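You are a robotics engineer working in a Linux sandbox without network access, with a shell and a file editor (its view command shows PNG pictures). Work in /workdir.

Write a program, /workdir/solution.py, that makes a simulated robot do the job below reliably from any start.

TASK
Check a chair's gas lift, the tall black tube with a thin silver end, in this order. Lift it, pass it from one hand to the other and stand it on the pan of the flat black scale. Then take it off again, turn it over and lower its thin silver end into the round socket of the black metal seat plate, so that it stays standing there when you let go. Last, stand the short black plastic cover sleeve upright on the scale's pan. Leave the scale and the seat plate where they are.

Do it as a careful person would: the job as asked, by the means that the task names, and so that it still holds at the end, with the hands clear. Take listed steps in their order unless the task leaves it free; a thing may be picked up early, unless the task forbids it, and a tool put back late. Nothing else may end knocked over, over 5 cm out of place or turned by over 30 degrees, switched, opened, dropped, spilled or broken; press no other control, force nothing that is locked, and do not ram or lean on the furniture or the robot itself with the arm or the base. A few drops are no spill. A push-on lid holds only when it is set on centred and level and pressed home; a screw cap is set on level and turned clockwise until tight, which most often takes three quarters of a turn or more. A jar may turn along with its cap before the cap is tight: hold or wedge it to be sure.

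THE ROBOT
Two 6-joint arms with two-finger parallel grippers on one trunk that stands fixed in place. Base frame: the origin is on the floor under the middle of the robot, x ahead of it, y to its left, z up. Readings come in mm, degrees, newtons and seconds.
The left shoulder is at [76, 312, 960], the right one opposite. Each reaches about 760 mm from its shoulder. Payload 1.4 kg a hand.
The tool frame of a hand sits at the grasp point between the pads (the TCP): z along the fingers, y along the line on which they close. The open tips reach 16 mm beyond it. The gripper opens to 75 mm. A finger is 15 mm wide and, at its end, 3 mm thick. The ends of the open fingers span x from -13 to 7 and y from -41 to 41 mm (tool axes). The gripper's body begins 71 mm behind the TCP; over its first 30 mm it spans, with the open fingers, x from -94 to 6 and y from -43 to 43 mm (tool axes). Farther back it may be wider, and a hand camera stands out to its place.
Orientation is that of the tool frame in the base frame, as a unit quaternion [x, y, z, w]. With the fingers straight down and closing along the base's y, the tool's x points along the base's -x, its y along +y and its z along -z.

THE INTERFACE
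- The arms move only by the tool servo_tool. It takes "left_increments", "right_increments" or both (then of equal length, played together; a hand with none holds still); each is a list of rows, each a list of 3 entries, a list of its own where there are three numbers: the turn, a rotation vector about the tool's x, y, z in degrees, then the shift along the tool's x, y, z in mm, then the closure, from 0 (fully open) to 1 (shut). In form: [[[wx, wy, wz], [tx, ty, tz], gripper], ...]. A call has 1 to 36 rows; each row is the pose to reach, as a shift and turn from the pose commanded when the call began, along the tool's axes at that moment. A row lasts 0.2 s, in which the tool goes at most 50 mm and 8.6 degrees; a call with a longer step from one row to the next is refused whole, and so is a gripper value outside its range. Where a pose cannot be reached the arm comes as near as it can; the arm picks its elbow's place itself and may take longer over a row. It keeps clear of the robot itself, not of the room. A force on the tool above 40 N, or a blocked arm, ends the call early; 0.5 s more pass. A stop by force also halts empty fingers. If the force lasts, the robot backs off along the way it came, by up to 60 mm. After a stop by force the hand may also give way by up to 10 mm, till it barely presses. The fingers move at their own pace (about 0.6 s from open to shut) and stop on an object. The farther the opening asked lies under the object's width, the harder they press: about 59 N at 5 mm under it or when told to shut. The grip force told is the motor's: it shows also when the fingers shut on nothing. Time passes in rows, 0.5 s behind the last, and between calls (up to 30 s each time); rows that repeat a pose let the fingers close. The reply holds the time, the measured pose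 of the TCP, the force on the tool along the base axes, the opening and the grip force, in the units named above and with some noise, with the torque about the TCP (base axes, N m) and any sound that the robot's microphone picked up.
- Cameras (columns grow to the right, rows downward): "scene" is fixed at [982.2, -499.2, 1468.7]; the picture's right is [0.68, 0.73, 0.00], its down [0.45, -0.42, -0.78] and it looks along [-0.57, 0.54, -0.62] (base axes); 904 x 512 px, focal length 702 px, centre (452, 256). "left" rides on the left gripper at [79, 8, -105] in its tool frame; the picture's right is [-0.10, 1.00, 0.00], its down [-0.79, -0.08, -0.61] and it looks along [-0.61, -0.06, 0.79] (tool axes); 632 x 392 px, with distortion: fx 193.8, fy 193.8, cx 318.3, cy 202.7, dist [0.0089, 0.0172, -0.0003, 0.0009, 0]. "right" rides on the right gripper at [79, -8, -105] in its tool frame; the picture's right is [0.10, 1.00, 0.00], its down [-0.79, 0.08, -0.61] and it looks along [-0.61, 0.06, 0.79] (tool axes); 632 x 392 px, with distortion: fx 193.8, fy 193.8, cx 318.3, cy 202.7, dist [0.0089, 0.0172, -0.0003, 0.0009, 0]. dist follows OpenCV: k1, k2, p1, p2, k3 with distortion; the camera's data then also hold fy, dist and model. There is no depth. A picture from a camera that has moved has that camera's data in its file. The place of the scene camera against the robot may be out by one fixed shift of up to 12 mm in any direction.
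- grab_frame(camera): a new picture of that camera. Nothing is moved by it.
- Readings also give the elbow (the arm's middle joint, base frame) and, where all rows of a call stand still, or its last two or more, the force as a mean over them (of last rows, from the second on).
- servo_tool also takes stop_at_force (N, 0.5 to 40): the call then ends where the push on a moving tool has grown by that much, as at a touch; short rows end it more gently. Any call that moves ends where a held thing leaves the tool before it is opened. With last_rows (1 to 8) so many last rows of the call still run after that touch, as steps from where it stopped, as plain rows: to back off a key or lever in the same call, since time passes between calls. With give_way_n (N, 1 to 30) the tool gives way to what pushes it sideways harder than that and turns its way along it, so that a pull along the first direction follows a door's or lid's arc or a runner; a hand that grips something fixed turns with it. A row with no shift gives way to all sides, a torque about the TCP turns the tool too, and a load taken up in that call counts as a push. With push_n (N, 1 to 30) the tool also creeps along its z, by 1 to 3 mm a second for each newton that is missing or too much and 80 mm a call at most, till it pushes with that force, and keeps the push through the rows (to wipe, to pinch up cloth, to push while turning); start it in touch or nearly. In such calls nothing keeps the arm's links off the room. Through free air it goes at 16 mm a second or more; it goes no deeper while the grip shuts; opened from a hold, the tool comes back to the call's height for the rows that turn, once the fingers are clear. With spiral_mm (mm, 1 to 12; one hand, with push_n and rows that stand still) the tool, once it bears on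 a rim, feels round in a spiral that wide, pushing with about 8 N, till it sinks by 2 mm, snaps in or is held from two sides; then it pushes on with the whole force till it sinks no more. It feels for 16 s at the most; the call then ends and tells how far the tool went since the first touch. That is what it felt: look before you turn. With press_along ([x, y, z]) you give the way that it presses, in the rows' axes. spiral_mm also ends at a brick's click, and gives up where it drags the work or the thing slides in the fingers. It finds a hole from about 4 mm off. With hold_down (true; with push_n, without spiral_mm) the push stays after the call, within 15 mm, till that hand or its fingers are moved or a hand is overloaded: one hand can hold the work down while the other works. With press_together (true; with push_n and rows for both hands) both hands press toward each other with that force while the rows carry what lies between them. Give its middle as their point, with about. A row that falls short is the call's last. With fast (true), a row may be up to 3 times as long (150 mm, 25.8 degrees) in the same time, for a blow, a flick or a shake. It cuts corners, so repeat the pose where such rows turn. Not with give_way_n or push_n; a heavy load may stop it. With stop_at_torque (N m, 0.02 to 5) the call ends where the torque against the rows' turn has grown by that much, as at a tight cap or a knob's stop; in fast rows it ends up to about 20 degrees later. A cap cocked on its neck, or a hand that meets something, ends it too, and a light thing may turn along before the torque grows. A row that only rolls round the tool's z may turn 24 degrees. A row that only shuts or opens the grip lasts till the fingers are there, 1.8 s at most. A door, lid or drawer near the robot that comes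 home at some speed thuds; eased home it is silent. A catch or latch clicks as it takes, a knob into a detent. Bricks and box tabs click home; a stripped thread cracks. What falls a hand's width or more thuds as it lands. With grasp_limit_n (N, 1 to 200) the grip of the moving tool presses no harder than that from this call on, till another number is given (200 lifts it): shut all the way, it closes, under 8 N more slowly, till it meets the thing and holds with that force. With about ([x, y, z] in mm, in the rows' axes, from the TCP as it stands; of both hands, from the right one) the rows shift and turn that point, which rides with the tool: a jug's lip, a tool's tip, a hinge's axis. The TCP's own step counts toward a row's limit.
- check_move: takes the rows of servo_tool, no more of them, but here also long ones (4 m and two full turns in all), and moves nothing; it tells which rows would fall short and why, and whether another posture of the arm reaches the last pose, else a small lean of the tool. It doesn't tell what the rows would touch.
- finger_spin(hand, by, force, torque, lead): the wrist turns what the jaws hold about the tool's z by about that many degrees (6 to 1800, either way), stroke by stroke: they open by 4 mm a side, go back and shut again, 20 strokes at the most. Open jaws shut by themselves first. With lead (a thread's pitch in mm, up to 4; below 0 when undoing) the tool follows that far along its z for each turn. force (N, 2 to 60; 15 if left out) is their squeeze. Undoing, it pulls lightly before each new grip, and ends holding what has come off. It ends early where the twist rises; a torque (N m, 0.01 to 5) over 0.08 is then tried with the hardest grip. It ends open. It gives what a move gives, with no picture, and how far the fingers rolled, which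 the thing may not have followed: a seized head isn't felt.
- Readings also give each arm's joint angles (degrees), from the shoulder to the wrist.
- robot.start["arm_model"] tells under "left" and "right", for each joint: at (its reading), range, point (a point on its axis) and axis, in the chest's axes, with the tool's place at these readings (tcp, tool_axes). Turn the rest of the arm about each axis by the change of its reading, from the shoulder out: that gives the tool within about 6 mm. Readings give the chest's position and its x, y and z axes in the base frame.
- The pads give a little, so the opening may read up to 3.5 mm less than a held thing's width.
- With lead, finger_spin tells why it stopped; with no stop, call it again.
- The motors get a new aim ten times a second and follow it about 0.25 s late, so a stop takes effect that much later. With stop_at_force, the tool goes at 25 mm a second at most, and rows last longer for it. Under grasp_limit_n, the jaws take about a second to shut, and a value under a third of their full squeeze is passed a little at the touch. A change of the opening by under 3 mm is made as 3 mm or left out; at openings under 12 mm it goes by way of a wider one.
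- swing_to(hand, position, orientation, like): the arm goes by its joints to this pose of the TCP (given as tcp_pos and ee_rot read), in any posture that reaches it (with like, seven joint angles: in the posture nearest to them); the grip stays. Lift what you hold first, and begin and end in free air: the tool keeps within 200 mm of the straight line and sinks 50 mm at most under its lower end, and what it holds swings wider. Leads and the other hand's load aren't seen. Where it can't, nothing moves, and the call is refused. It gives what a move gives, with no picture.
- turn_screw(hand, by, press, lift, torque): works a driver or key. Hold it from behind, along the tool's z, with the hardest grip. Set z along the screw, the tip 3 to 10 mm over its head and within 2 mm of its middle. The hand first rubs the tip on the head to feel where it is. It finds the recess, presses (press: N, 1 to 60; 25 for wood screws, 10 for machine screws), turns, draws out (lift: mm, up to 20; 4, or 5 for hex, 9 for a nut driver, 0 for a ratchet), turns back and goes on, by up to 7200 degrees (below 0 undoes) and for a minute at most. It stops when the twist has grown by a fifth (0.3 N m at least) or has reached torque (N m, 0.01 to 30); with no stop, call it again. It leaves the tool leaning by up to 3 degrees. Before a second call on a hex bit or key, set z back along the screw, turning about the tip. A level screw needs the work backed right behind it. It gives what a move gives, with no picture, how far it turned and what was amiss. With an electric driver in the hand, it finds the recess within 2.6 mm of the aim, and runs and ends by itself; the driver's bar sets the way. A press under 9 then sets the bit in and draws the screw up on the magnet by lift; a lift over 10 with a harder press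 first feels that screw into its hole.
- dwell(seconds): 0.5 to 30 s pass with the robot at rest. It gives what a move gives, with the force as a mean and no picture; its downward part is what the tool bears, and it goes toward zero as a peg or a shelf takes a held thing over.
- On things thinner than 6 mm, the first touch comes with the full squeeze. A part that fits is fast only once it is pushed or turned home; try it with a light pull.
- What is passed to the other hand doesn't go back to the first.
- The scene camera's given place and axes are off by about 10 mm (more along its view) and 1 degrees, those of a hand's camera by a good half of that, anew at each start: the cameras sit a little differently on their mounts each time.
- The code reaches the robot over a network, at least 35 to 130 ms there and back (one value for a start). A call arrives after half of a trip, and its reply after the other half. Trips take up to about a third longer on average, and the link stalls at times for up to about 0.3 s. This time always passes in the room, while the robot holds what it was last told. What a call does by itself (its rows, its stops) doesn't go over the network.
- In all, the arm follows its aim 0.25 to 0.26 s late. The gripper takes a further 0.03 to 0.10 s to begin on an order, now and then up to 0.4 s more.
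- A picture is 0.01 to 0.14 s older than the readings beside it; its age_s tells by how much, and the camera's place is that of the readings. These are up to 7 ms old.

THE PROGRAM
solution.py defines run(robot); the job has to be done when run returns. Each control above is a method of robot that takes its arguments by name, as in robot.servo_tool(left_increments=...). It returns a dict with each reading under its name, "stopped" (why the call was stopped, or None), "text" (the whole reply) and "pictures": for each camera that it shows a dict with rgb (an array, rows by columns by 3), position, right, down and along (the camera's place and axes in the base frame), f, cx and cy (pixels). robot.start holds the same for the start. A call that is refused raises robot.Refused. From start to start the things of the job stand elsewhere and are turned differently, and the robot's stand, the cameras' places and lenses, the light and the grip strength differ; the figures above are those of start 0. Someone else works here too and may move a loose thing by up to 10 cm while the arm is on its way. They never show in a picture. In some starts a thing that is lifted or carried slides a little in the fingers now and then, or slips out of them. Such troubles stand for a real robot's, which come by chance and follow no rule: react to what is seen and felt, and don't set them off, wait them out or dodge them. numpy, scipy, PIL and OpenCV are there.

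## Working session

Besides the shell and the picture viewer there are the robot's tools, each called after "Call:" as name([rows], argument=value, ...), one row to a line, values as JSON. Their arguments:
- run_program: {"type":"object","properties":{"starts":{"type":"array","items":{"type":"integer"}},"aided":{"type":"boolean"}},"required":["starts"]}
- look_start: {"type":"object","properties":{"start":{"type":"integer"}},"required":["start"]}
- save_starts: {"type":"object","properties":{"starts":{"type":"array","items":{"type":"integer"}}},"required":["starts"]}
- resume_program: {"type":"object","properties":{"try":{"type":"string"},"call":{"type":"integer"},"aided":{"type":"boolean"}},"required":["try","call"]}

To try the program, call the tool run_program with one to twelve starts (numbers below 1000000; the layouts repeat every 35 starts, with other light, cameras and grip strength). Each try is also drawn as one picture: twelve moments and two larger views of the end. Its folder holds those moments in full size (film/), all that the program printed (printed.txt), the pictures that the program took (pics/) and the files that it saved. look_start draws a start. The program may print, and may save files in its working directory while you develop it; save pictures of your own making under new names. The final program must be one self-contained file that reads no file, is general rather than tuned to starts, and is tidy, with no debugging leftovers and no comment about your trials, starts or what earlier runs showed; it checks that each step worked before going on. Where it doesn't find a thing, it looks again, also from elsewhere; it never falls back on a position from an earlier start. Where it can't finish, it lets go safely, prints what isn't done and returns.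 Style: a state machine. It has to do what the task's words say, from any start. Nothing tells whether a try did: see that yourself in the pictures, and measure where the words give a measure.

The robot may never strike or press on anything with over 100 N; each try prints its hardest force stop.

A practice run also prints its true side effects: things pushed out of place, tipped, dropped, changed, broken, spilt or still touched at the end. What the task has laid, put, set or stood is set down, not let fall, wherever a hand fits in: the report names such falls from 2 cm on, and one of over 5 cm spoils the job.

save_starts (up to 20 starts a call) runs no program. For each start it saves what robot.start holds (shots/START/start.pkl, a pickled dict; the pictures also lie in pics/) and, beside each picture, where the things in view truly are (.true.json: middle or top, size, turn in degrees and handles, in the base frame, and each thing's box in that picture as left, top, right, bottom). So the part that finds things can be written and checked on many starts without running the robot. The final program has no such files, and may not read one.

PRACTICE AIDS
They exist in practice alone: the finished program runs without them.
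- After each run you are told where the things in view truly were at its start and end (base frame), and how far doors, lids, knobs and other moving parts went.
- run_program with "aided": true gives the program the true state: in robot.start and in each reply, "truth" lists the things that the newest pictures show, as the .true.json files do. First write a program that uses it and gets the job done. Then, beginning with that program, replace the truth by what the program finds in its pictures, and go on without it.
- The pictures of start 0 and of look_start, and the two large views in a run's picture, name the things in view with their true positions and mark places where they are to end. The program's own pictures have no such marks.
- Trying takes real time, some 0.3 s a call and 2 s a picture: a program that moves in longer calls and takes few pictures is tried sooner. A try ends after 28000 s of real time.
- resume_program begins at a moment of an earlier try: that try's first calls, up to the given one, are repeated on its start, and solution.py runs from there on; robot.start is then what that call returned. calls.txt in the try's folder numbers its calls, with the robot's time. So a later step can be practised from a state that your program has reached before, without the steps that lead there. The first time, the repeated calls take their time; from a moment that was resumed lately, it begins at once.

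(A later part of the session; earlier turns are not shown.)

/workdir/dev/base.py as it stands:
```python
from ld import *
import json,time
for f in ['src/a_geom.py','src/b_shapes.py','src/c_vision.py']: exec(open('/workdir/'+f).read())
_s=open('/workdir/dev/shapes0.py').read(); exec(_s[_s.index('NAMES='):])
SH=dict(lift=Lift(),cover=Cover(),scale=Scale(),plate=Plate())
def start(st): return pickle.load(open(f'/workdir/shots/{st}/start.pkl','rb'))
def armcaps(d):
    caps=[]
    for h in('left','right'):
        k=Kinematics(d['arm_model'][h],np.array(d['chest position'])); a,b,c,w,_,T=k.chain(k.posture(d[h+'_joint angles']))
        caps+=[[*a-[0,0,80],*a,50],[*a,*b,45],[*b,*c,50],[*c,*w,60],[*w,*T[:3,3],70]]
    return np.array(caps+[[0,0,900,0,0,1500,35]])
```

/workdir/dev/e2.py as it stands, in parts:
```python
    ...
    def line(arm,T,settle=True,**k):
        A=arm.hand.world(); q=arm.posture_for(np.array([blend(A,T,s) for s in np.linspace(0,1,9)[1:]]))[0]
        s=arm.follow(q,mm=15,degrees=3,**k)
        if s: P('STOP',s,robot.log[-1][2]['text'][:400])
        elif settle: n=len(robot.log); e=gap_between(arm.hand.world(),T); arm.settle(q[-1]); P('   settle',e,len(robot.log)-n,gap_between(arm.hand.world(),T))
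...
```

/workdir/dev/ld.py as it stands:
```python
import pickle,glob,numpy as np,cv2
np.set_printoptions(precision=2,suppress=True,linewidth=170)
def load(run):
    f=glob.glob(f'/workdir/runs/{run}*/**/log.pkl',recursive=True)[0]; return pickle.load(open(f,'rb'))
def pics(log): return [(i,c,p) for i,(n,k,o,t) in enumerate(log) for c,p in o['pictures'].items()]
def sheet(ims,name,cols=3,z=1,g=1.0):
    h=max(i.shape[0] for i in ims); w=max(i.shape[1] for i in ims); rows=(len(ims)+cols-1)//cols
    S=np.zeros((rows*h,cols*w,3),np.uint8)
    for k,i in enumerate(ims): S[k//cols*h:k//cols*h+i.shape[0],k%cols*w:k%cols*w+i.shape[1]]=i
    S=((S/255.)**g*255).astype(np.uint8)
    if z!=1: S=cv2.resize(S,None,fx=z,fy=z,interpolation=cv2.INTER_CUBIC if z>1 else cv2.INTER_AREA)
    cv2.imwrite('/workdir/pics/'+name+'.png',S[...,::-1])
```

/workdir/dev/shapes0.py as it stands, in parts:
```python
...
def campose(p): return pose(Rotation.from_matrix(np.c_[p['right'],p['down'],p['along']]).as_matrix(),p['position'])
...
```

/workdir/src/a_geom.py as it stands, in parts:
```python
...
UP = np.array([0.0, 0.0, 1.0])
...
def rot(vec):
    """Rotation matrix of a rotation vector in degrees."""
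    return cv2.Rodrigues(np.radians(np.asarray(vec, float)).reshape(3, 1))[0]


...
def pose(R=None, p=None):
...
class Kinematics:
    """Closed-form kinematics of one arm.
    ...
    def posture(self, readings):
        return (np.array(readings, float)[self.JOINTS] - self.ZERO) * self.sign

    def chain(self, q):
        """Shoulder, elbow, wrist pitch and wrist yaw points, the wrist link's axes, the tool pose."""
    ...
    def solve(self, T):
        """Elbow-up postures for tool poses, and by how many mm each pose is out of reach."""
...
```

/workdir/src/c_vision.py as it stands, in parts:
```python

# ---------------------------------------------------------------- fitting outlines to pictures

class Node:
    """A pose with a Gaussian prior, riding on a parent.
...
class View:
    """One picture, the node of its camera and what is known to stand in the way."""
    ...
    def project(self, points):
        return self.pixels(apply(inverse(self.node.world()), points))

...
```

View /workdir/runs/005_start6/film.png

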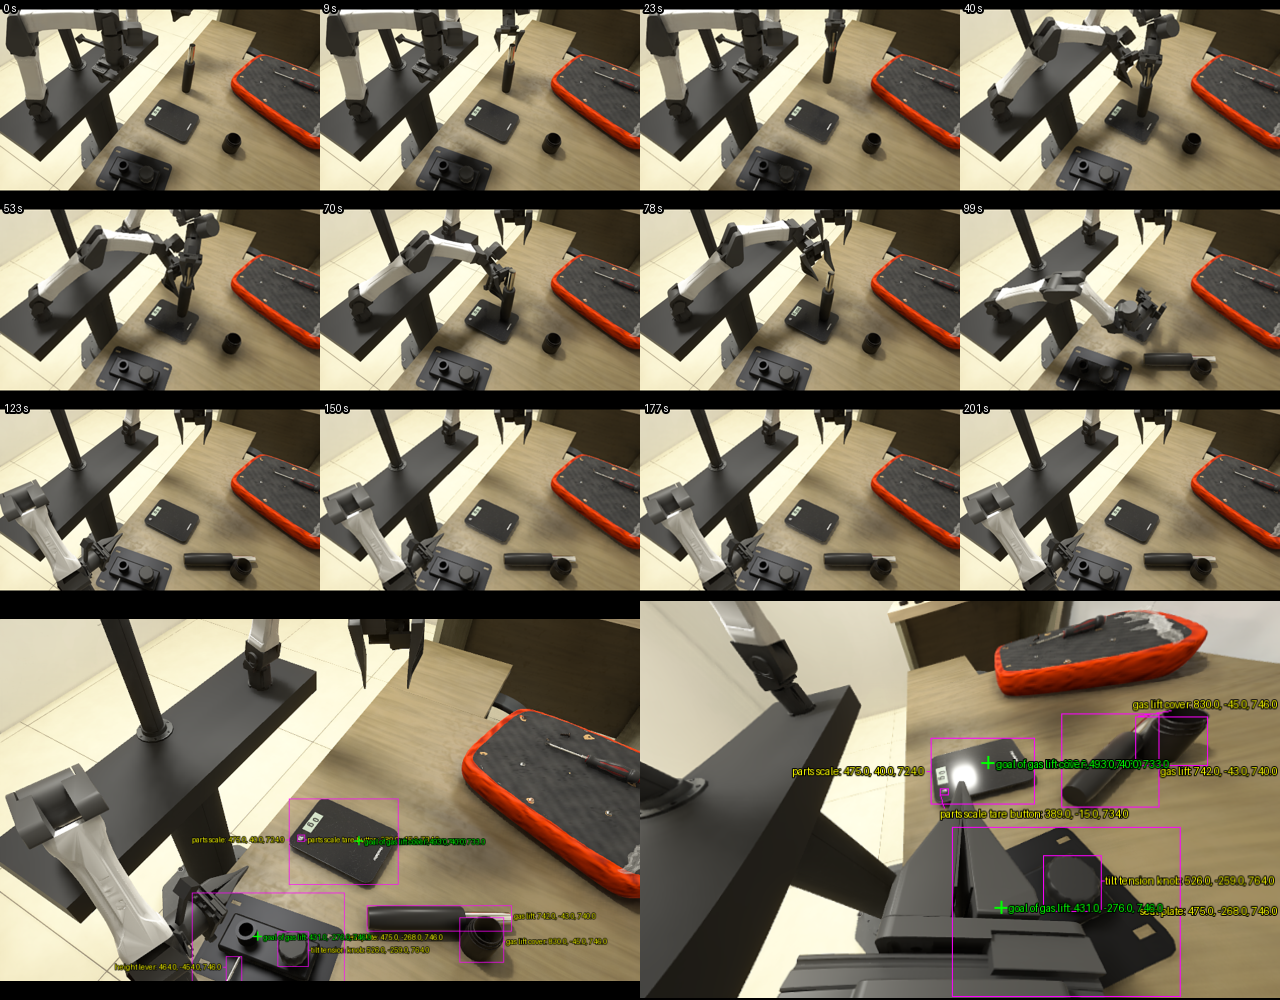

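```bash
cd /workdir; cat > dev/ctl.py <<'EOF'
from base import *
import sys
def track(log):
    s=log[0][2]; K={h:Kinematics(s['arm_model'][h],np.array(s['chest position'])) for h in('left','right')}
    rd=lambda o,h: pose(Rotation.from_quat(o[h+'_ee_rot']).as_matrix(),o[h+'_tcp_pos'])
    C={h:rd(s,h) for h in K}; out=[]
    for i,(n,k,o,t) in enumerate(log):
        if 'left_tcp_pos' not in o: continue
        mv={}
        for h in K:
            rows=k.get(h+'_increments')
            if rows: C[h]=C[h]@pose(rot(rows[-1][0]),rows[-1][1]); mv[h]=(len(rows),rows[-1][2])
            if rows and o.get('stopped'): C[h]=rd(o,h)
        out.append(dict(i=i,n=n,k=k,o=o,mv=mv,**{h:dict(C=C[h].copy(),T=rd(o,h),q=K[h].posture(o[h+'_joint angles']),qc=K[h].solve(C[h])[0],F=np.array(o[h+'_ft_force']),M=np.array(o[h+'_wrist_torque']),gap=o[h+'_finger_gap']) for h in K}))
    return K,out
def jac(k,q):
    sh,el,pi,ce,link,T=k.chain(q); ax=np.array([UP,link[:,1],link[:,1],link[:,1],link[:,2],T[:3,2]]); pt=np.array([k.foot,sh,el,pi,ce,ce])
    return np.r_[np.cross(ax,T[:3,3]-pt).T/1000,ax.T]
if __name__=='__main__':
    np.set_printoptions(precision=1,suppress=True,linewidth=220,formatter={'float':lambda x:f'{x:5.1f}'})
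    log=load(sys.argv[1]); K,out=track(log); h=sys.argv[2]
    for r in out[int(sys.argv[3]):int(sys.argv[4])]:
        a=r[h]; tau=jac(K[h],a['q']).T@np.r_[a['F'],a['M']]
        print(f"{r['i']:3d} {r['o']['t']:5.1f} {str(r['mv'].get(h,'')):9s}",a['q'],'c-q',a['qc']-a['q'],'dp',a['C'][:3,3]-a['T'][:3,3],'F',a['F'],'tau',' '.join(f'{x:5.2f}' for x in tau),int(a['gap']))
EOF
cd dev; python3 ctl.py 005 left 0 34; python3 ctl.py 005 right 17 62
```

```text
  0   0.0           [ 35.3   4.8   7.8  77.1   0.6  35.1] c-q [  0.0   0.1  -0.0  -0.0   0.0  -0.0] dp [  0.0   0.0   0.0] F [ -0.3   0.5   0.1] tau  0.15 -0.07 -0.08 -0.06  0.10  0.02 74
  8   8.5 (17, 0.0) [ 15.2   6.6  22.6  45.3 -46.4  63.5] c-q [ -0.2   0.3  -0.0   0.1  -0.6   0.6] dp [  0.3  -2.5  -0.8] F [  1.9   2.0   1.2] tau  0.73 -0.35 -0.93 -0.48  0.23  0.05 74
 11  11.2 (8, 0.0)  [  4.1  13.7  14.0  42.4 -46.6  59.9] c-q [ -0.2   0.4  -0.3  -0.4   0.1  -0.0] dp [  2.9  -1.0  -1.0] F [ -4.9   0.1  -1.1] tau -0.35  0.45  1.63  1.06 -0.01 -0.14 74
 12  12.2 (2, 0.0)  [  4.0  14.1  13.8  41.7 -46.6  59.9] c-q [ -0.4   0.5  -0.5  -0.2   0.5  -0.4] dp [  2.4  -1.3  -1.7] F [ -3.8   0.3  -0.4] tau -0.17  0.21  1.15  0.82 -0.02 -0.13 74
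 13  13.3 (2, 0.0)  [  3.8  14.2  13.5  42.1 -46.0  59.4] c-q [ -0.3   0.5  -0.2   0.1   0.2  -0.2] dp [  0.6  -1.6  -2.1] F [ -7.3  -1.5  -1.1] tau -1.02  0.47  2.29  1.57 -0.17 -0.30 74
 16  14.6 (1, 0.0)  [  4.1  14.2  13.5  42.2 -46.0  59.4] c-q [  0.1  -0.0  -0.2  -0.1   0.3  -0.1] dp [  1.9   1.8   0.3] F [ -3.0  -1.6  -3.6] tau -0.78  1.30  1.86  0.79  0.05 -0.12 74
 17  15.6 (2, 0.0)  [  4.3  14.2  13.4  41.9 -45.9  59.2] c-q [  0.2   0.0  -0.5  -0.2   0.5  -0.2] dp [  2.8   2.6   1.4] F [ -3.1  -0.3  -0.7] tau -0.32  0.28  1.04  0.68 -0.05 -0.11 74
 18  17.4 (4, 1)    [  4.4  14.2  13.4  41.4 -45.8  59.1] c-q [  0.1   0.0  -0.5   0.3   0.4  -0.1] dp [  1.6   1.9   1.0] F [  0.5   0.2  -0.6] tau  0.09  0.29  0.12  0.00  0.03 -0.03 24
 21  20.3 (7, 1)    [  4.2  14.5   1.7  58.3 -43.1  59.5] c-q [  0.1  -1.7  -2.8  -1.2  -2.5  -0.4] dp [ 13.3  -5.2  29.3] F [ -9.5  -1.7 -12.7] tau -1.25  4.10  5.72  2.41  0.40 -0.25 24
 22  21.7 (4, 1)    [  4.3  14.2  -0.8  58.0 -44.5  59.0] c-q [  0.2  -3.0  -3.0  -2.1  -3.8  -0.3] dp [ 12.8  -7.5  43.2] F [  4.0   1.8  -9.9] tau  0.94  3.71  2.02 -0.49  0.93  0.23 24
 23  22.9 (3, 1)    [  4.3  12.9  -1.2  57.9 -45.2  59.2] c-q [  0.2  -3.0  -2.8  -2.8  -4.5   0.1] dp [ 13.0  -8.6  45.2] F [ -0.7  -0.8 -11.2] tau -0.32  4.02  3.55  0.74  0.72 -0.05 24
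 24  23.9 (2, 1)    [  4.4  12.8  -1.2  57.2 -46.0  58.7] c-q [  0.2  -3.0  -2.1  -2.9  -4.3   0.1] dp [ 10.6  -8.7  40.9] F [  6.5   0.4  -6.4] tau  0.56  2.75  0.70 -0.97  0.65  0.23 24
 25  24.9 (2, 1)    [  4.2  12.8  -1.2  57.3 -46.0  58.9] c-q [ -0.0  -2.9  -1.9  -3.0  -3.8   0.5] dp [ 11.1  -8.7  39.0] F [  3.3   1.0  -8.3] tau  0.62  3.24  1.88 -0.24  0.75  0.11 24
 29  29.8 (16, 1)   [-20.4  35.8 -30.4  51.1 -37.5  36.1] c-q [ -0.2  -2.2  -3.1  -4.1  -2.1  -0.5] dp [ 13.0 -13.5  49.3] F [-15.3   6.2 -15.9] tau -1.22  6.98  8.06  4.70  0.15 -0.39 24
 30  31.0 (3, 1)    [-20.5  36.6 -31.7  50.5 -35.8  35.3] c-q [ -0.4  -2.6  -2.6  -5.1  -1.9  -0.4] dp [ 14.1 -13.9  50.8] F [ -6.8   2.2 -11.1] tau -0.75  5.22  4.98  2.49  0.15 -0.26 24
 31  32.0 (2, 1)    [-20.7  36.4 -31.5  49.8 -35.3  35.4] c-q [ -0.2  -3.3  -2.0  -5.3  -2.1   0.2] dp [ 13.0 -12.7  55.3] F [  4.8  -0.4  -7.2] tau  1.02  3.83  1.72 -0.25  0.67  0.14 24
 32  33.0 (2, 1)    [-20.5  36.3 -30.7  49.0 -35.3  35.4] c-q [ -0.0  -3.6  -2.5  -4.7  -2.6   0.3] dp [ 12.0 -11.3  60.6] F [  7.0  -2.4  -6.0] tau  0.63  3.33  0.82 -0.94  0.57  0.23 24
 33  34.0 (2, 1)    [-20.7  36.4 -30.8  49.6 -35.4  35.6] c-q [ -0.2  -4.0  -3.2  -4.6  -2.7   0.2] dp [ 11.1 -13.3  68.3] F [ -9.4   2.9 -15.4] tau -1.03  7.17  6.85  3.35  0.33 -0.29 24
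 37  40.3           [-20.7  36.3 -30.9  49.6 -35.4  35.6] c-q [ -0.2  -3.9  -3.1  -4.6  -2.7   0.2] dp [ 11.0 -13.0  67.0] F [ -0.2   0.1 -11.7] tau  0.04  5.80  4.02  1.11  0.62 -0.02 24
 41  43.2           [-20.7  36.3 -31.0  49.6 -35.4  35.6] c-q [ -0.2  -3.9  -3.0  -4.6  -2.7   0.2] dp [ 10.9 -12.9  66.6] F [  0.4   0.2 -10.8] tau  0.24  5.38  3.63  0.92  0.62 -0.01 24
 42  44.2           [-20.7  36.3 -31.0  49.6 -35.4  35.6] c-q [ -0.2  -3.9  -3.0  -4.6  -2.7   0.2] dp [ 10.9 -12.9  66.5] F [ -0.1   0.9 -12.0] tau  0.42  5.96  4.17  1.19  0.78  0.02 24
 43  45.3           [-20.7  36.3 -31.0  49.6 -35.4  35.6] c-q [ -0.2  -3.9  -3.0  -4.6  -2.7   0.2] dp [ 10.8 -13.1  66.5] F [ -1.3   0.6 -11.3] tau -0.04  5.53  4.06  1.30  0.51 -0.04 24
 44  46.3           [-20.7  36.3 -31.0  49.6 -35.4  35.6] c-q [ -0.2  -3.9  -3.0  -4.6  -2.7   0.2] dp [ 10.8 -13.0  66.4] F [ -0.6  -0.5 -11.8] tau -0.38  5.86  4.10  1.17  0.49 -0.03 24
 45  47.5           [-20.8  36.3 -31.0  49.6 -35.4  35.6] c-q [ -0.1  -3.9  -3.0  -4.6  -2.7   0.2] dp [ 10.8 -13.0  66.2] F [ -1.0   0.1 -11.7] tau -0.21  5.72  4.10  1.21  0.55  0.02 24
 49  49.6           [-20.8  36.3 -31.1  49.6 -35.4  35.6] c-q [ -0.1  -3.9  -2.9  -4.6  -2.7   0.2] dp [ 10.7 -12.9  66.0] F [ -1.4   0.6 -11.0] tau -0.06  5.37  3.98  1.29  0.51 -0.04 24
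 50  50.6           [-20.8  36.3 -31.1  49.6 -35.4  35.6] c-q [ -0.1  -3.9  -2.9  -4.6  -2.7   0.2] dp [ 10.7 -12.9  65.6] F [ -1.9   0.4 -12.0] tau -0.24  5.85  4.38  1.46  0.50 -0.09 24
 51  51.8           [-20.8  36.3 -31.1  49.6 -35.4  35.6] c-q [ -0.1  -3.9  -2.9  -4.6  -2.7   0.2] dp [ 10.7 -12.9  65.4] F [ -0.5   1.0 -10.1] tau  0.34  4.95  3.55  1.06  0.58  0.02 24
 52  52.8           [-20.8  36.3 -31.1  49.6 -35.4  35.6] c-q [ -0.1  -3.9  -2.9  -4.6  -2.7   0.2] dp [ 10.7 -12.8  65.3] F [ -0.1  -0.1 -11.0] tau -0.06  5.46  3.75  1.01  0.56  0.01 24
 53  54.0           [-20.8  36.3 -31.1  49.6 -35.4  35.6] c-q [ -0.1  -3.9  -2.9  -4.6  -2.7   0.2] dp [ 10.7 -12.8  65.1] F [ -0.8   0.6 -10.9] tau  0.07  5.38  3.88  1.20  0.52 -0.03 24
 54  55.8           [-20.7  36.3 -31.1  49.7 -35.0  36.1] c-q [ -0.2  -3.9  -2.9  -4.7  -3.1  -0.3] dp [  9.8 -13.9  65.4] F [ -0.2   0.8 -11.6] tau  0.26  5.62  3.91  1.03  0.61  0.11 24
 55  57.6 (4, 0)    [-20.7  32.8 -33.7  45.2 -37.3  35.8] c-q [ -0.2  -0.4  -0.3  -0.2  -0.8  -0.0] dp [ -2.0  -3.2   6.0] F [  2.7  -1.0   0.8] tau  0.32 -0.07 -0.60 -0.59  0.25  0.09 74
 59  61.5 (11, 0)   [ -8.1  17.0 -21.2  54.5 -46.8  47.6] c-q [  0.4  -0.4  -0.2   0.5  -0.4   0.5] dp [ -1.4   2.4   3.6] F [  8.7  -0.2   4.4] tau  1.29 -0.54 -2.38 -2.00  0.32  0.33 74
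 63  64.2           [ -8.0  16.9 -21.1  54.5 -46.8  47.7] c-q [  0.3  -0.3  -0.3   0.5  -0.4   0.4] dp [ -1.3   1.4   3.3] F [  3.0  -0.1   2.3] tau  0.47 -0.51 -1.09 -0.77  0.07  0.09 74
 64  66.0           [ -8.0  16.9 -21.1  54.5 -46.8  47.7] c-q [  0.3  -0.3  -0.3   0.5  -0.4   0.4] dp [ -1.3   1.4   3.3] F [  3.4  -1.3   1.2] tau -0.00  0.05 -0.75 -0.74  0.02  0.09 74
 33  34.0           [ 41.2  11.6  -9.5  87.3   0.5  41.1] c-q [ -0.0  -0.0  -0.0   0.0   0.0   0.1] dp [ -0.1  -0.1   0.0] F [  0.2  -0.5  -0.2] tau -0.13  0.07  0.11  0.07 -0.09 -0.03 74
 37  40.3 (23, 0.0) [ 61.6  53.3 -32.5  41.6 -75.7  68.5] c-q [  0.2   0.6  -0.2  -0.1  -0.4  -0.1] dp [ -0.5   0.7  -3.4] F [  0.4   3.7   1.9] tau  1.30 -1.03 -1.17 -0.59  0.20  0.15 74
 41  43.2 (7, 0.0)  [ 55.8  58.0 -37.9  38.5 -75.7  63.3] c-q [ -0.2   0.9  -0.5   0.2  -0.3  -0.2] dp [  1.8  -2.0  -5.9] F [  1.7   7.0   0.7] tau  2.40 -0.55 -1.34 -0.97  0.59  0.29 74
 42  44.2 (2, 0.0)  [ 55.6  58.7 -38.2  38.1 -75.8  62.8] c-q [ -0.2   1.1  -0.6   0.3  -0.5  -0.1] dp [  1.8  -2.4  -6.5] F [ -2.0  -2.0   2.1] tau -0.12 -1.01 -0.16  0.29 -0.40 -0.13 74
 43  45.3 (2, 0.0)  [ 55.7  59.3 -37.6  38.1 -76.0  62.7] c-q [  0.1   0.6  -0.5   1.0  -0.4   0.7] dp [ -0.4  -1.3  -3.6] F [ -2.0  -0.8   1.6] tau  0.40 -0.75 -0.15  0.19 -0.24 -0.10 74
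 44  46.3 (2, 0.0)  [ 55.6  59.4 -38.9  39.8 -75.8  63.5] c-q [ -0.2  -0.4   0.1  -0.4  -0.1   0.0] dp [  1.9  -0.5   4.0] F [ -2.6  -6.5  -0.7] tau -1.84  0.59  1.35  0.98 -0.51 -0.28 74
 45  47.5 (3, 0.0)  [ 55.8  59.3 -38.4  39.0 -75.9  63.1] c-q [ -0.0  -0.9   0.4  -1.0  -0.4  -0.3] dp [  1.0   0.3   8.4] F [ -0.4  -1.4  -1.5] tau -0.42  0.87  0.72  0.30  0.12 -0.08 74
 49  49.6 (3, 0.0)  [ 55.6  59.3 -38.4  38.6 -76.1  63.8] c-q [ -0.1  -0.9   0.4  -0.4  -0.5  -0.0] dp [  1.4  -1.7   8.5] F [  2.6   6.0  -0.9] tau  1.70  0.29 -0.78 -0.81  0.78  0.24 74
 50  50.6 (2, 0.0)  [ 55.5  58.2 -36.4  37.1 -76.4  62.9] c-q [ -0.3  -0.4  -1.1   1.4  -0.5   0.5] dp [  2.3  -2.9   9.8] F [  4.7  12.8  -1.6] tau  3.94  0.36 -1.84 -1.77  1.60  0.60 74
 51  51.8 (3, 0.0)  [ 55.4  58.3 -37.3  38.5 -76.4  63.2] c-q [ -0.2   0.5  -1.8   1.7  -0.6   1.0] dp [  2.6  -1.6   5.1] F [ -1.1  -3.1  -0.6] tau -0.93  0.44  0.75  0.50 -0.18 -0.16 74
 52  52.8 (2, 0.0)  [ 55.6  58.5 -39.4  40.3 -76.4  64.4] c-q [  0.0   0.7  -0.3   0.1  -0.6   0.3] dp [  0.5  -0.6  -2.8] F [ -2.6  -9.6   0.7] tau -3.24 -0.18  1.27  1.23 -1.00 -0.37 74
 53  54.0 (3, 0.0)  [ 55.4  58.9 -38.8  39.8 -76.4  64.4] c-q [ -0.1   0.4   0.5  -0.9  -0.7  -0.5] dp [  1.3  -2.5  -4.4] F [ -0.2  -0.7   1.1] tau -0.18 -0.54 -0.20  0.05 -0.13 -0.05 74
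 54  55.8 (4, 1)    [ 55.4  58.7 -37.4  36.5 -77.5  62.2] c-q [ -0.1   0.6  -0.9   2.4   0.4   1.7] dp [ -0.5  -1.5  -4.4] F [  1.1   2.9   0.4] tau  0.96 -0.27 -0.59 -0.39  0.29  0.08 49
 55  57.6           [ 55.4  60.7 -35.9  38.6 -72.6  62.5] c-q [ -0.1  -1.4  -2.4   0.3  -4.5   1.4] dp [  8.0  -1.0  35.2] F [ -0.3   0.7   1.0] tau  0.45 -0.56 -0.38 -0.11  0.02  0.02 49
 59  61.5           [ 55.4  60.7 -35.9  38.6 -72.6  62.5] c-q [ -0.1  -1.4  -2.4   0.3  -4.5   1.4] dp [  8.0  -1.0  35.2] F [  0.5   0.8  -0.3] tau  0.16  0.05 -0.14 -0.17  0.19  0.10 49
 63  64.2 (5, 1)    [ 55.5  64.4 -41.4  38.7 -75.0  64.3] c-q [ -0.1  -2.6  -0.8  -4.8  -6.5  -0.9] dp [ 11.0  -1.1  49.3] F [ -4.1  -9.4  -0.7] tau -2.58  1.11  2.09  1.51 -0.74 -0.45 49
 64  66.0 (6, 1)    [ 55.3  64.2 -38.3  30.2 -77.2  60.1] c-q [ -0.1  -3.1  -2.7  -1.0  -6.1   1.3] dp [  8.8  -2.8  59.1] F [  2.3   7.4  -2.7] tau  2.48  0.97 -0.52 -0.79  1.33  0.31 49
 65  67.6 (5, 1)    [ 55.6  64.4 -41.0  36.7 -76.6  63.8] c-q [ -0.1  -3.8  -1.9  -3.9  -6.2  -0.3] dp [  9.7   1.2  64.6] F [ -2.2  -6.4  -5.3] tau -2.09  3.28  2.77  1.17 -0.03 -0.25 49
 66  69.0 (4, 1)    [ 55.3  64.2 -39.5  33.8 -76.6  62.5] c-q [ -0.1  -4.3  -2.5  -3.9  -6.6  -0.6] dp [ 11.4  -0.1  73.7] F [ -0.8   0.1  -6.2] tau  0.27  3.36  1.93  0.38  0.74  0.03 49
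 67  70.0 (2, 1)    [ 55.5  63.5 -38.9  31.0 -76.7  60.0] c-q [  0.1  -4.1  -4.0  -1.0  -6.7   1.6] dp [  8.5  -0.5  76.6] F [ -0.7  -0.1  -5.2] tau  0.17  2.88  1.70  0.39  0.64 -0.01 49
 71  72.3 (4, 1)    [ 55.4  63.5 -37.7  31.7 -76.6  62.7] c-q [ -0.1  -2.9  -2.9  -2.7  -6.3   0.8] dp [ 11.2   0.2  61.7] F [ -5.4 -14.3  -3.0] tau -4.41  2.63  3.67  2.15 -1.08 -0.57 49
 75  74.9 (4, 0)    [ 55.4  62.6 -41.1  31.3 -81.6  64.2] c-q [ -0.1  -2.0   0.5  -2.3  -1.3  -0.7] dp [  3.0  -0.4  21.5] F [  1.8   3.3  -2.5] tau  0.90  1.41  0.37 -0.13  0.86 -0.01 74
 79  77.6 (7, 0)    [ 59.8  65.9 -63.7  65.0 -84.9  85.1] c-q [  0.2   7.0 -12.5  10.6  -0.5   3.4] dp [ -2.6  -0.9  -7.9] F [  0.6  -0.4   2.4] tau -0.36 -1.31 -0.72 -0.13 -0.34  0.05 74
 83  86.1 (36, 0)   [ 29.6  61.6  -1.8 -65.5  35.2  21.5] c-q [ -0.3   0.9  -0.7  -0.1   0.4   0.4] dp [  1.5  -0.8  -5.1] F [ -6.2  -2.4   4.1] tau  1.28 -2.03 -0.25 -0.72  0.74  0.22 74
 84  87.9 (6, 0)    [ 25.9  70.7 -17.0 -65.7  53.0  25.7] c-q [ -0.3   1.0  -0.6   0.4   0.4   0.4] dp [  1.4  -2.4  -7.1] F [ -6.1  -2.5   2.7] tau  1.17 -1.21  0.04 -0.50  0.84  0.20 74
 85  90.5 (10, 0)   [ 25.5  67.8  -7.5 -73.9  54.3  24.6] c-q [ -0.2  -1.2   0.2  -0.2   0.3  -0.4] dp [  1.5  -1.3  10.5] F [  5.5   2.4  -4.3] tau -1.05  2.10  0.45  0.80 -0.78 -0.16 74
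 86  91.7 (3, 0)    [ 25.7  65.7  -6.7 -73.9  54.6  23.7] c-q [  0.1  -1.1   0.3  -0.5  -0.0  -0.4] dp [  0.4   0.6  11.0] F [  3.5   0.9  -3.6] tau -0.98  1.84  0.59  0.58 -0.46 -0.18 74
 87  92.7 (2, 0)    [ 25.6  65.6  -6.6 -74.3  54.4  23.8] c-q [ -0.2  -1.0   0.3  -0.4  -0.4   0.2] dp [  2.0  -1.3   9.2] F [  4.5   1.8  -3.4] tau -0.85  1.71  0.37  0.63 -0.53 -0.15 74
 88  93.7 (2, 0)    [ 25.7  65.6  -6.3 -73.9  54.3  23.8] c-q [  0.1  -0.1   0.0  -0.1  -0.4   0.2] dp [  1.2   0.5   2.3] F [ -1.1   0.1  -0.8] tau  0.47  0.49  0.40  0.09  0.20  0.01 74
 92  95.9 (4, 0)    [ 25.3  65.6  -7.3 -73.8  53.7  23.2] c-q [ -0.2  -0.2  -0.1  -0.1  -0.5  -0.1] dp [  3.8  -2.0   3.6] F [ -3.7  -0.7  -0.6] tau  1.14  0.60  0.85  0.10  0.65  0.16 74
 93  96.9 (2, 0)    [ 25.0  65.6  -7.4 -73.9  53.4  23.1] c-q [ -0.2   0.3  -0.1  -0.1  -0.5  -0.4] dp [  3.1  -1.9  -1.6] F [ -4.8  -1.1   3.1] tau  1.32 -1.45 -0.18 -0.48  0.63  0.27 74
 94  97.9 (2, 0)    [ 25.2  65.7  -7.4 -73.8  53.1  23.0] c-q [  0.0   0.5   0.3   0.2  -0.3  -0.3] dp [ -0.4  -1.0  -8.2] F [  0.0  -0.2   1.0] tau -0.03 -0.54 -0.29 -0.13  0.04  0.03 74
 95  98.9 (2, 0)    [ 25.0  65.8  -7.4 -73.6  53.4  23.0] c-q [ -0.1   0.7   0.4  -0.0  -0.0   0.3] dp [ -1.0  -2.3 -10.3] F [ -1.7  -0.2   1.0] tau  0.53 -0.50 -0.08 -0.19  0.20  0.06 74
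 96  99.9 (2, 0)    [ 25.2  66.1  -6.9 -74.2  53.3  23.5] c-q [  0.0   0.6   0.0  -0.0   0.0  -0.1] dp [ -1.1  -0.6  -7.0] F [ -0.6   0.5   1.5] tau  0.51 -0.79 -0.39 -0.18  0.09  0.09 74
 97 101.7 (4, 1)    [ 25.2  66.2  -6.9 -74.2  53.3  23.4] c-q [  0.0   0.5   0.0  -0.0   0.0   0.0] dp [ -0.6  -0.4  -6.2] F [ -1.5  -0.2   1.8] tau  0.45 -0.92 -0.33 -0.28  0.14  0.09 0
 98 104.1 (9, 1)    [ 25.1  52.6  -4.4 -62.7  53.4  23.5] c-q [  0.1  -1.2   0.3   0.5  -0.3  -0.1] dp [ -0.6  -0.2   8.6] F [  2.5   1.3  -1.9] tau -0.29  1.12  0.27  0.27 -0.27 -0.16 0
 99 105.3 (3, 1)    [ 25.3  51.4  -4.4 -61.8  53.3  23.5] c-q [  0.1  -1.5   0.7   0.3  -0.4  -0.5] dp [ -1.7  -0.1   9.2] F [  7.5   3.1  -3.2] tau -1.33  2.01  0.02  0.46 -0.97 -0.36 0
100 106.3 (2, 1)    [ 25.2  50.7  -3.7 -62.0  53.1  23.1] c-q [  0.2  -1.0   0.4  -0.2  -0.2  -0.2] dp [ -1.6   0.3   8.3] F [  4.5   1.6  -2.9] tau -0.95  1.84  0.45  0.50 -0.59 -0.17 0
101 107.3 (2, 1)    [ 25.3  50.8  -3.7 -62.1  53.3  23.2] c-q [  0.1  -0.1  -0.4  -0.2   0.1   0.4] dp [ -0.3   1.1   4.3] F [  1.4   1.2  -0.8] tau  0.03  0.57  0.11  0.19 -0.18 -0.03 0
102 108.3 (2, 1)    [ 25.1  50.8  -3.8 -62.1  53.3  23.7] c-q [ -0.1   0.2  -0.6  -0.2   0.1   0.2] dp [  1.8  -0.2   2.3] F [ -2.1  -1.4  -0.5] tau  0.11  0.19  0.50  0.05  0.31  0.06 0
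106 117.4 (36, 1)   [-15.8  29.2   6.9  41.7  59.2  40.3] c-q [ -0.3  -0.9   0.5   0.1   0.7   0.4] dp [ -2.0  -0.4   5.0] F [  1.2   0.2  -1.0] tau -0.01  0.28 -0.10 -0.23 -0.28 -0.06 0
107 122.8 (24, 1)   [-22.0  41.2  11.1  81.0  74.2  58.7] c-q [ -0.3   0.6  -0.3   0.2   0.8   0.1] dp [  2.7  -2.9  -0.4] F [ -3.7   5.6   1.2] tau  2.22 -0.44  0.86  0.23 -0.58 -0.32 0
111 125.2 (4, 1)    [-21.0  42.3  10.9  80.7  73.1  60.6] c-q [  0.2   0.8  -0.6   0.5  -0.5  -0.1] dp [  0.3   1.2  -3.1] F [ -2.4   1.4   2.0] tau  0.60 -0.60  0.29  0.24 -0.03 -0.18 0
112 126.2 (2, 1)    [-20.8  43.3  10.2  81.1  72.2  60.6] c-q [  0.3   0.5  -0.6   0.6  -0.5  -0.5] dp [ -0.2   1.5  -2.2] F [ -3.1   1.9   1.2] tau  0.77 -0.31  0.59  0.25 -0.22 -0.17 0
113 127.2 (2, 1)    [-20.7  43.4   9.7  81.9  72.0  59.8] c-q [  0.3  -0.5  -0.1  -0.2  -0.3   0.1] dp [  0.0   1.3   1.1] F [  0.5  -0.4  -1.7] tau -0.24  0.50  0.07 -0.16 -0.04  0.05 0
```

```bash
cd /workdir/dev; python3 - <<'EOF'
from base import *
log=load('005')
for i in (54,55,63,75,79): print(i,log[i][2]['text'],'\n')
P=[(i,c,p) for i,c,p in pics(log) if 70<i<83]
print([(i,c) for i,c,p in P])
sheet([cv2.resize(p['rgb'][150:400,330:600],None,fx=2.3,fy=2.3,interpolation=cv2.INTER_CUBIC)[:392*2,:632] if c=='scene' else p['rgb'] for i,c,p in P[3:]],'a',g=.7)
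EOF
```

```text
54 t: 55.8
left_tcp_pos: [525.9, 44.4, 1006.6]
left_ee_rot: [0.513, 0.756, -0.245, 0.324]
left_ft_force: [-0.2, 0.8, -11.6]
left_mean force: [-0.35, 0.37, -11.21]
left_wrist_torque: [-0.24, -0.15, -0.06]
left_finger_gap: 24.4
left_gripper_force: 54.9
left_joint angles: [20.7, 36.3, 0.0, 58.9, 49.7, 55.0, -36.1]
left_elbow: [225.2, 238.0, 1173.0]
right_tcp_pos: [503.0, 70.7, 927.4]
right_ee_rot: [0.218, 0.738, -0.127, 0.626]
right_ft_force: [1.1, 2.9, 0.4]
right_mean force: [0.74, 2.5, 1.07]
right_wrist_torque: [-0.04, 0.02, 0.08]
right_finger_gap: 49.4
right_gripper_force: 54.2
right_joint angles: [55.4, 58.7, 0.0, 52.6, 36.5, 167.5, 62.2]
right_elbow: [200.2, -98.2, 1096.8]
right joints allow a turn about the tool's z of: [50.0, -40.0]
chest position: [0.2, 0.0, 959.8]
chest axes: [[1.0, 0.0, -0.0002], [0.0, 1.0, 0.0], [0.0002, 0.0, 1.0]] 

55 t: 57.6
left_tcp_pos: [537.7, 33.7, 1066.0]
left_ee_rot: [0.523, 0.71, -0.243, 0.405]
left_ft_force: [2.7, -1.0, 0.8]
left_mean force: [3.16, -1.05, -1.14]
left_wrist_torque: [0.11, 0.0, 0.08]
left_finger_gap: 74.9
left_gripper_force: 0.0
left_joint angles: [20.7, 32.8, 0.0, 56.3, 45.2, 52.7, -35.8]
left_elbow: [212.0, 242.1, 1182.0]
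right_tcp_pos: [494.5, 70.2, 887.8]
right_ee_rot: [0.184, 0.774, -0.138, 0.589]
right_ft_force: [-0.3, 0.7, 1.0]
right_mean force: [-0.2, 0.17, 0.24]
right_wrist_torque: [0.03, 0.05, 0.03]
right_finger_gap: 49.4
right_gripper_force: 54.3
right_joint angles: [55.4, 60.7, 0.0, 54.1, 38.6, 162.6, 62.5]
right_elbow: [202.0, -94.1, 1088.9]
left joints allow a turn about the tool's z of: [80.0, -160.0]
chest position: [0.2, 0.0, 959.8]
chest axes: [[1.0, 0.0, -0.0001], [0.0, 1.0, 0.0], [0.0001, 0.0, 1.0]] 

63 t: 64.2
left_tcp_pos: [490.9, 139.7, 1108.4]
left_ee_rot: [0.522, 0.701, -0.246, 0.419]
left_ft_force: [3.0, -0.1, 2.3]
left_wrist_torque: [-0.01, 0.03, 0.03]
left_finger_gap: 74.9
left_gripper_force: 0.1
left_joint angles: [8.0, 16.9, 0.0, 68.9, 54.5, 43.2, -47.7]
left_elbow: [156.2, 287.0, 1213.1]
right_tcp_pos: [503.2, 79.7, 887.4]
right_ee_rot: [0.207, 0.756, -0.128, 0.608]
right_ft_force: [-4.1, -9.4, -0.7]
right_wrist_torque: [0.02, 0.03, 0.03]
right_finger_gap: 49.4
right_gripper_force: 54.1
right_joint angles: [55.5, 64.4, 0.0, 48.6, 38.7, 165.0, 64.3]
right_elbow: [205.9, -87.0, 1074.0]
right joints allow a turn about the tool's z of: [50.0, -30.0]
chest position: [0.2, 0.0, 959.8]
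chest axes: [[1.0, 0.0, -0.0001], [0.0, 1.0, 0.0], [0.0001, 0.0, 1.0]] 

75 t: 74.9
left_tcp_pos: [490.8, 139.8, 1108.4]
left_ee_rot: [0.522, 0.701, -0.246, 0.419]
left_ft_force: [5.3, 0.8, 2.4]
left_mean force: [3.47, -0.15, 1.9]
left_wrist_torque: [0.03, 0.05, 0.02]
left_finger_gap: 74.9
left_gripper_force: 0.1
left_joint angles: [8.0, 16.8, 0.0, 69.0, 54.5, 43.2, -47.7]
left_elbow: [156.2, 287.0, 1213.1]
right_tcp_pos: [515.5, 80.8, 926.8]
right_ee_rot: [0.263, 0.699, -0.102, 0.657]
right_ft_force: [1.8, 3.3, -2.5]
right_mean force: [0.24, 0.8, -2.9]
right_wrist_torque: [-0.05, 0.2, 0.08]
right_finger_gap: 74.9
right_gripper_force: 0.0
right_joint angles: [55.4, 62.6, 0.0, 48.9, 31.3, 171.6, 64.2]
right_elbow: [204.0, -91.0, 1082.0]
right joints allow a turn about the tool's z of: [60.0, -30.0]
chest position: [0.1, 0.0, 959.8]
chest axes: [[1.0, 0.0, 0.0], [0.0, 1.0, 0.0], [0.0, 0.0, 1.0]] 

79 t: 77.6
left_tcp_pos: [490.7, 139.8, 1108.4]
left_ee_rot: [0.522, 0.701, -0.246, 0.419]
left_ft_force: [2.8, -0.5, 1.4]
left_wrist_torque: [0.02, 0.05, 0.0]
left_finger_gap: 74.9
left_gripper_force: 0.1
left_joint angles: [8.0, 16.8, 0.0, 69.0, 54.5, 43.2, -47.7]
left_elbow: [156.2, 287.0, 1213.1]
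right_tcp_pos: [479.6, 99.1, 995.0]
right_ee_rot: [0.289, 0.676, -0.061, 0.675]
right_ft_force: [0.6, -0.4, 2.4]
right_wrist_torque: [0.04, 0.03, 0.05]
right_finger_gap: 74.9
right_gripper_force: 0.1
right_joint angles: [59.8, 65.9, 0.0, 26.3, 65.0, 174.9, 85.1]
right_elbow: [190.8, -74.9, 1068.0]
right joints allow a turn about the tool's z of: [30.0, 0.0]
chest position: [0.1, 0.0, 959.8]
chest axes: [[1.0, 0.0, 0.0], [0.0, 1.0, 0.0], [0.0, 0.0, 1.0]] 

[(72, 'scene'), (73, 'left'), (74, 'right'), (76, 'scene'), (77, 'left'), (78, 'right'), (80, 'scene'), (81, 'left'), (82, 'right')]
```

View /workdir/pics/a.png

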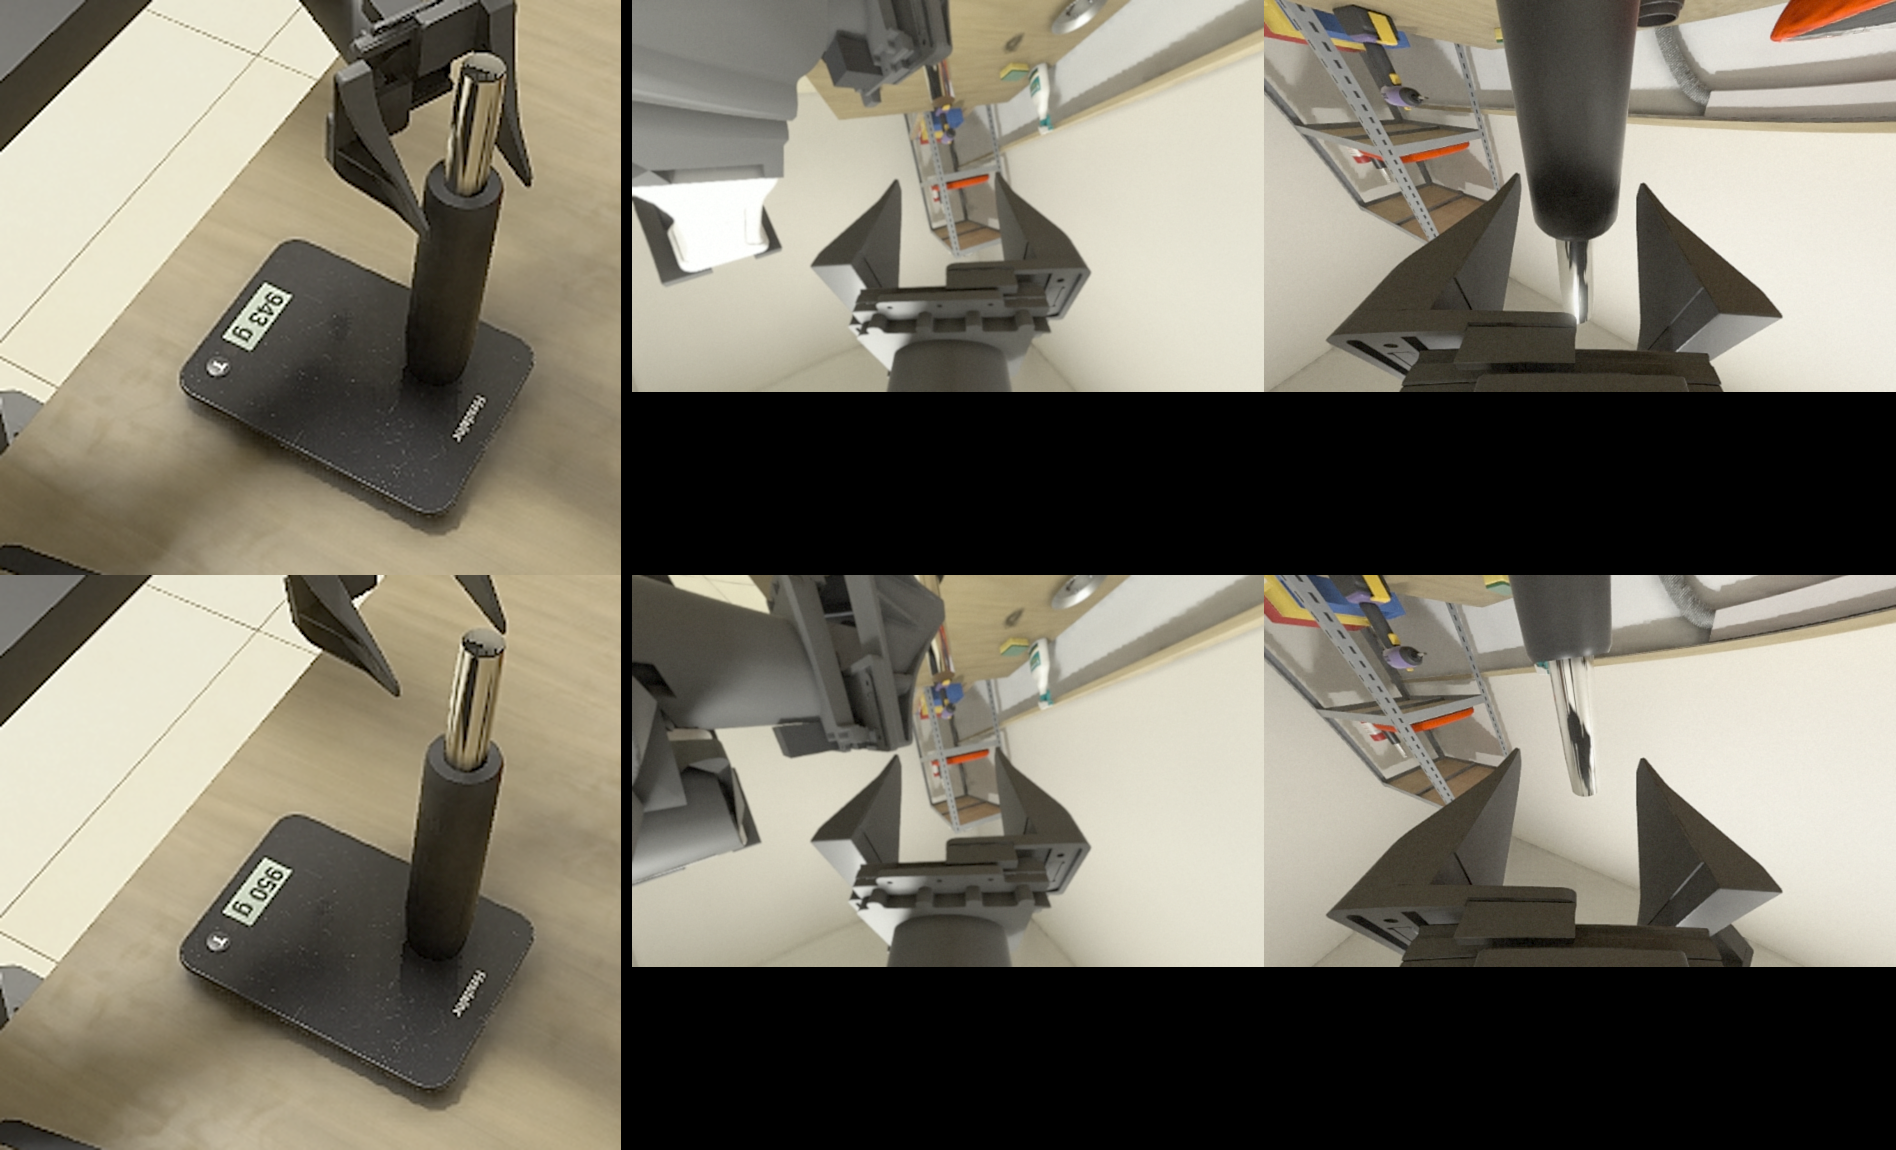

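```bash
cd /workdir/dev; sed -n '/^NAMES=/,/^def draw/p' shapes0.py | head -30; cat > top.py <<'EOF'
from base import *
ims=[]
for st in range(35):
    d=start(st); p=d['pictures']['scene']; v=View(p,Node(campose(p)))
    ys,xs=np.meshgrid(np.arange(500,-800,-4.),np.arange(900,100,-4.))
    uv=v.project(np.stack([xs,ys,0*xs+715],-1)).astype(np.float32)
    im=cv2.remap(v.rgb,uv,None,cv2.INTER_LINEAR)
    px=lambda x,y:(int((500-y)/4),int((900-x)/4))
    cv2.circle(im,px(60,-300),130,(0,255,0),1); cv2.line(im,px(250,500),px(250,-800),(255,0,255),1); cv2.putText(im,str(st),(3,14),0,.5,(255,255,0),1)
    ims.append(im)
sheet(ims,'a',cols=6,g=.8)
EOF
python3 top.py
```

```text
NAMES={'gas lift':'lift','gas lift cover':'cover','parts scale':'scale','seat plate':'plate'}
def campose(p): return pose(Rotation.from_matrix(np.c_[p['right'],p['down'],p['along']]).as_matrix(),p['position'])
def truth(s):
    import json; T={}
    for c in ['scene','left','right']:
        for t in json.load(open(f'/workdir/shots/{s%35}/pics/000_{c}.true.json'))['things']: T.setdefault(t['name'],t)
    out={NAMES[n]:pose(rot([0,0,t['yaw']]),t['centre'][:2]+[TABLE]) for n,t in T.items() if n in NAMES}
    if 'plate' not in out:
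        t=T['gas lift socket']; R=rot([0,0,t['yaw']]); out['plate']=pose(R,np.array(t['top'][:2]+[TABLE])+R@[0,45,0])
    return out
def draw(view,sightings,z=2,g=.7,box=None):
```

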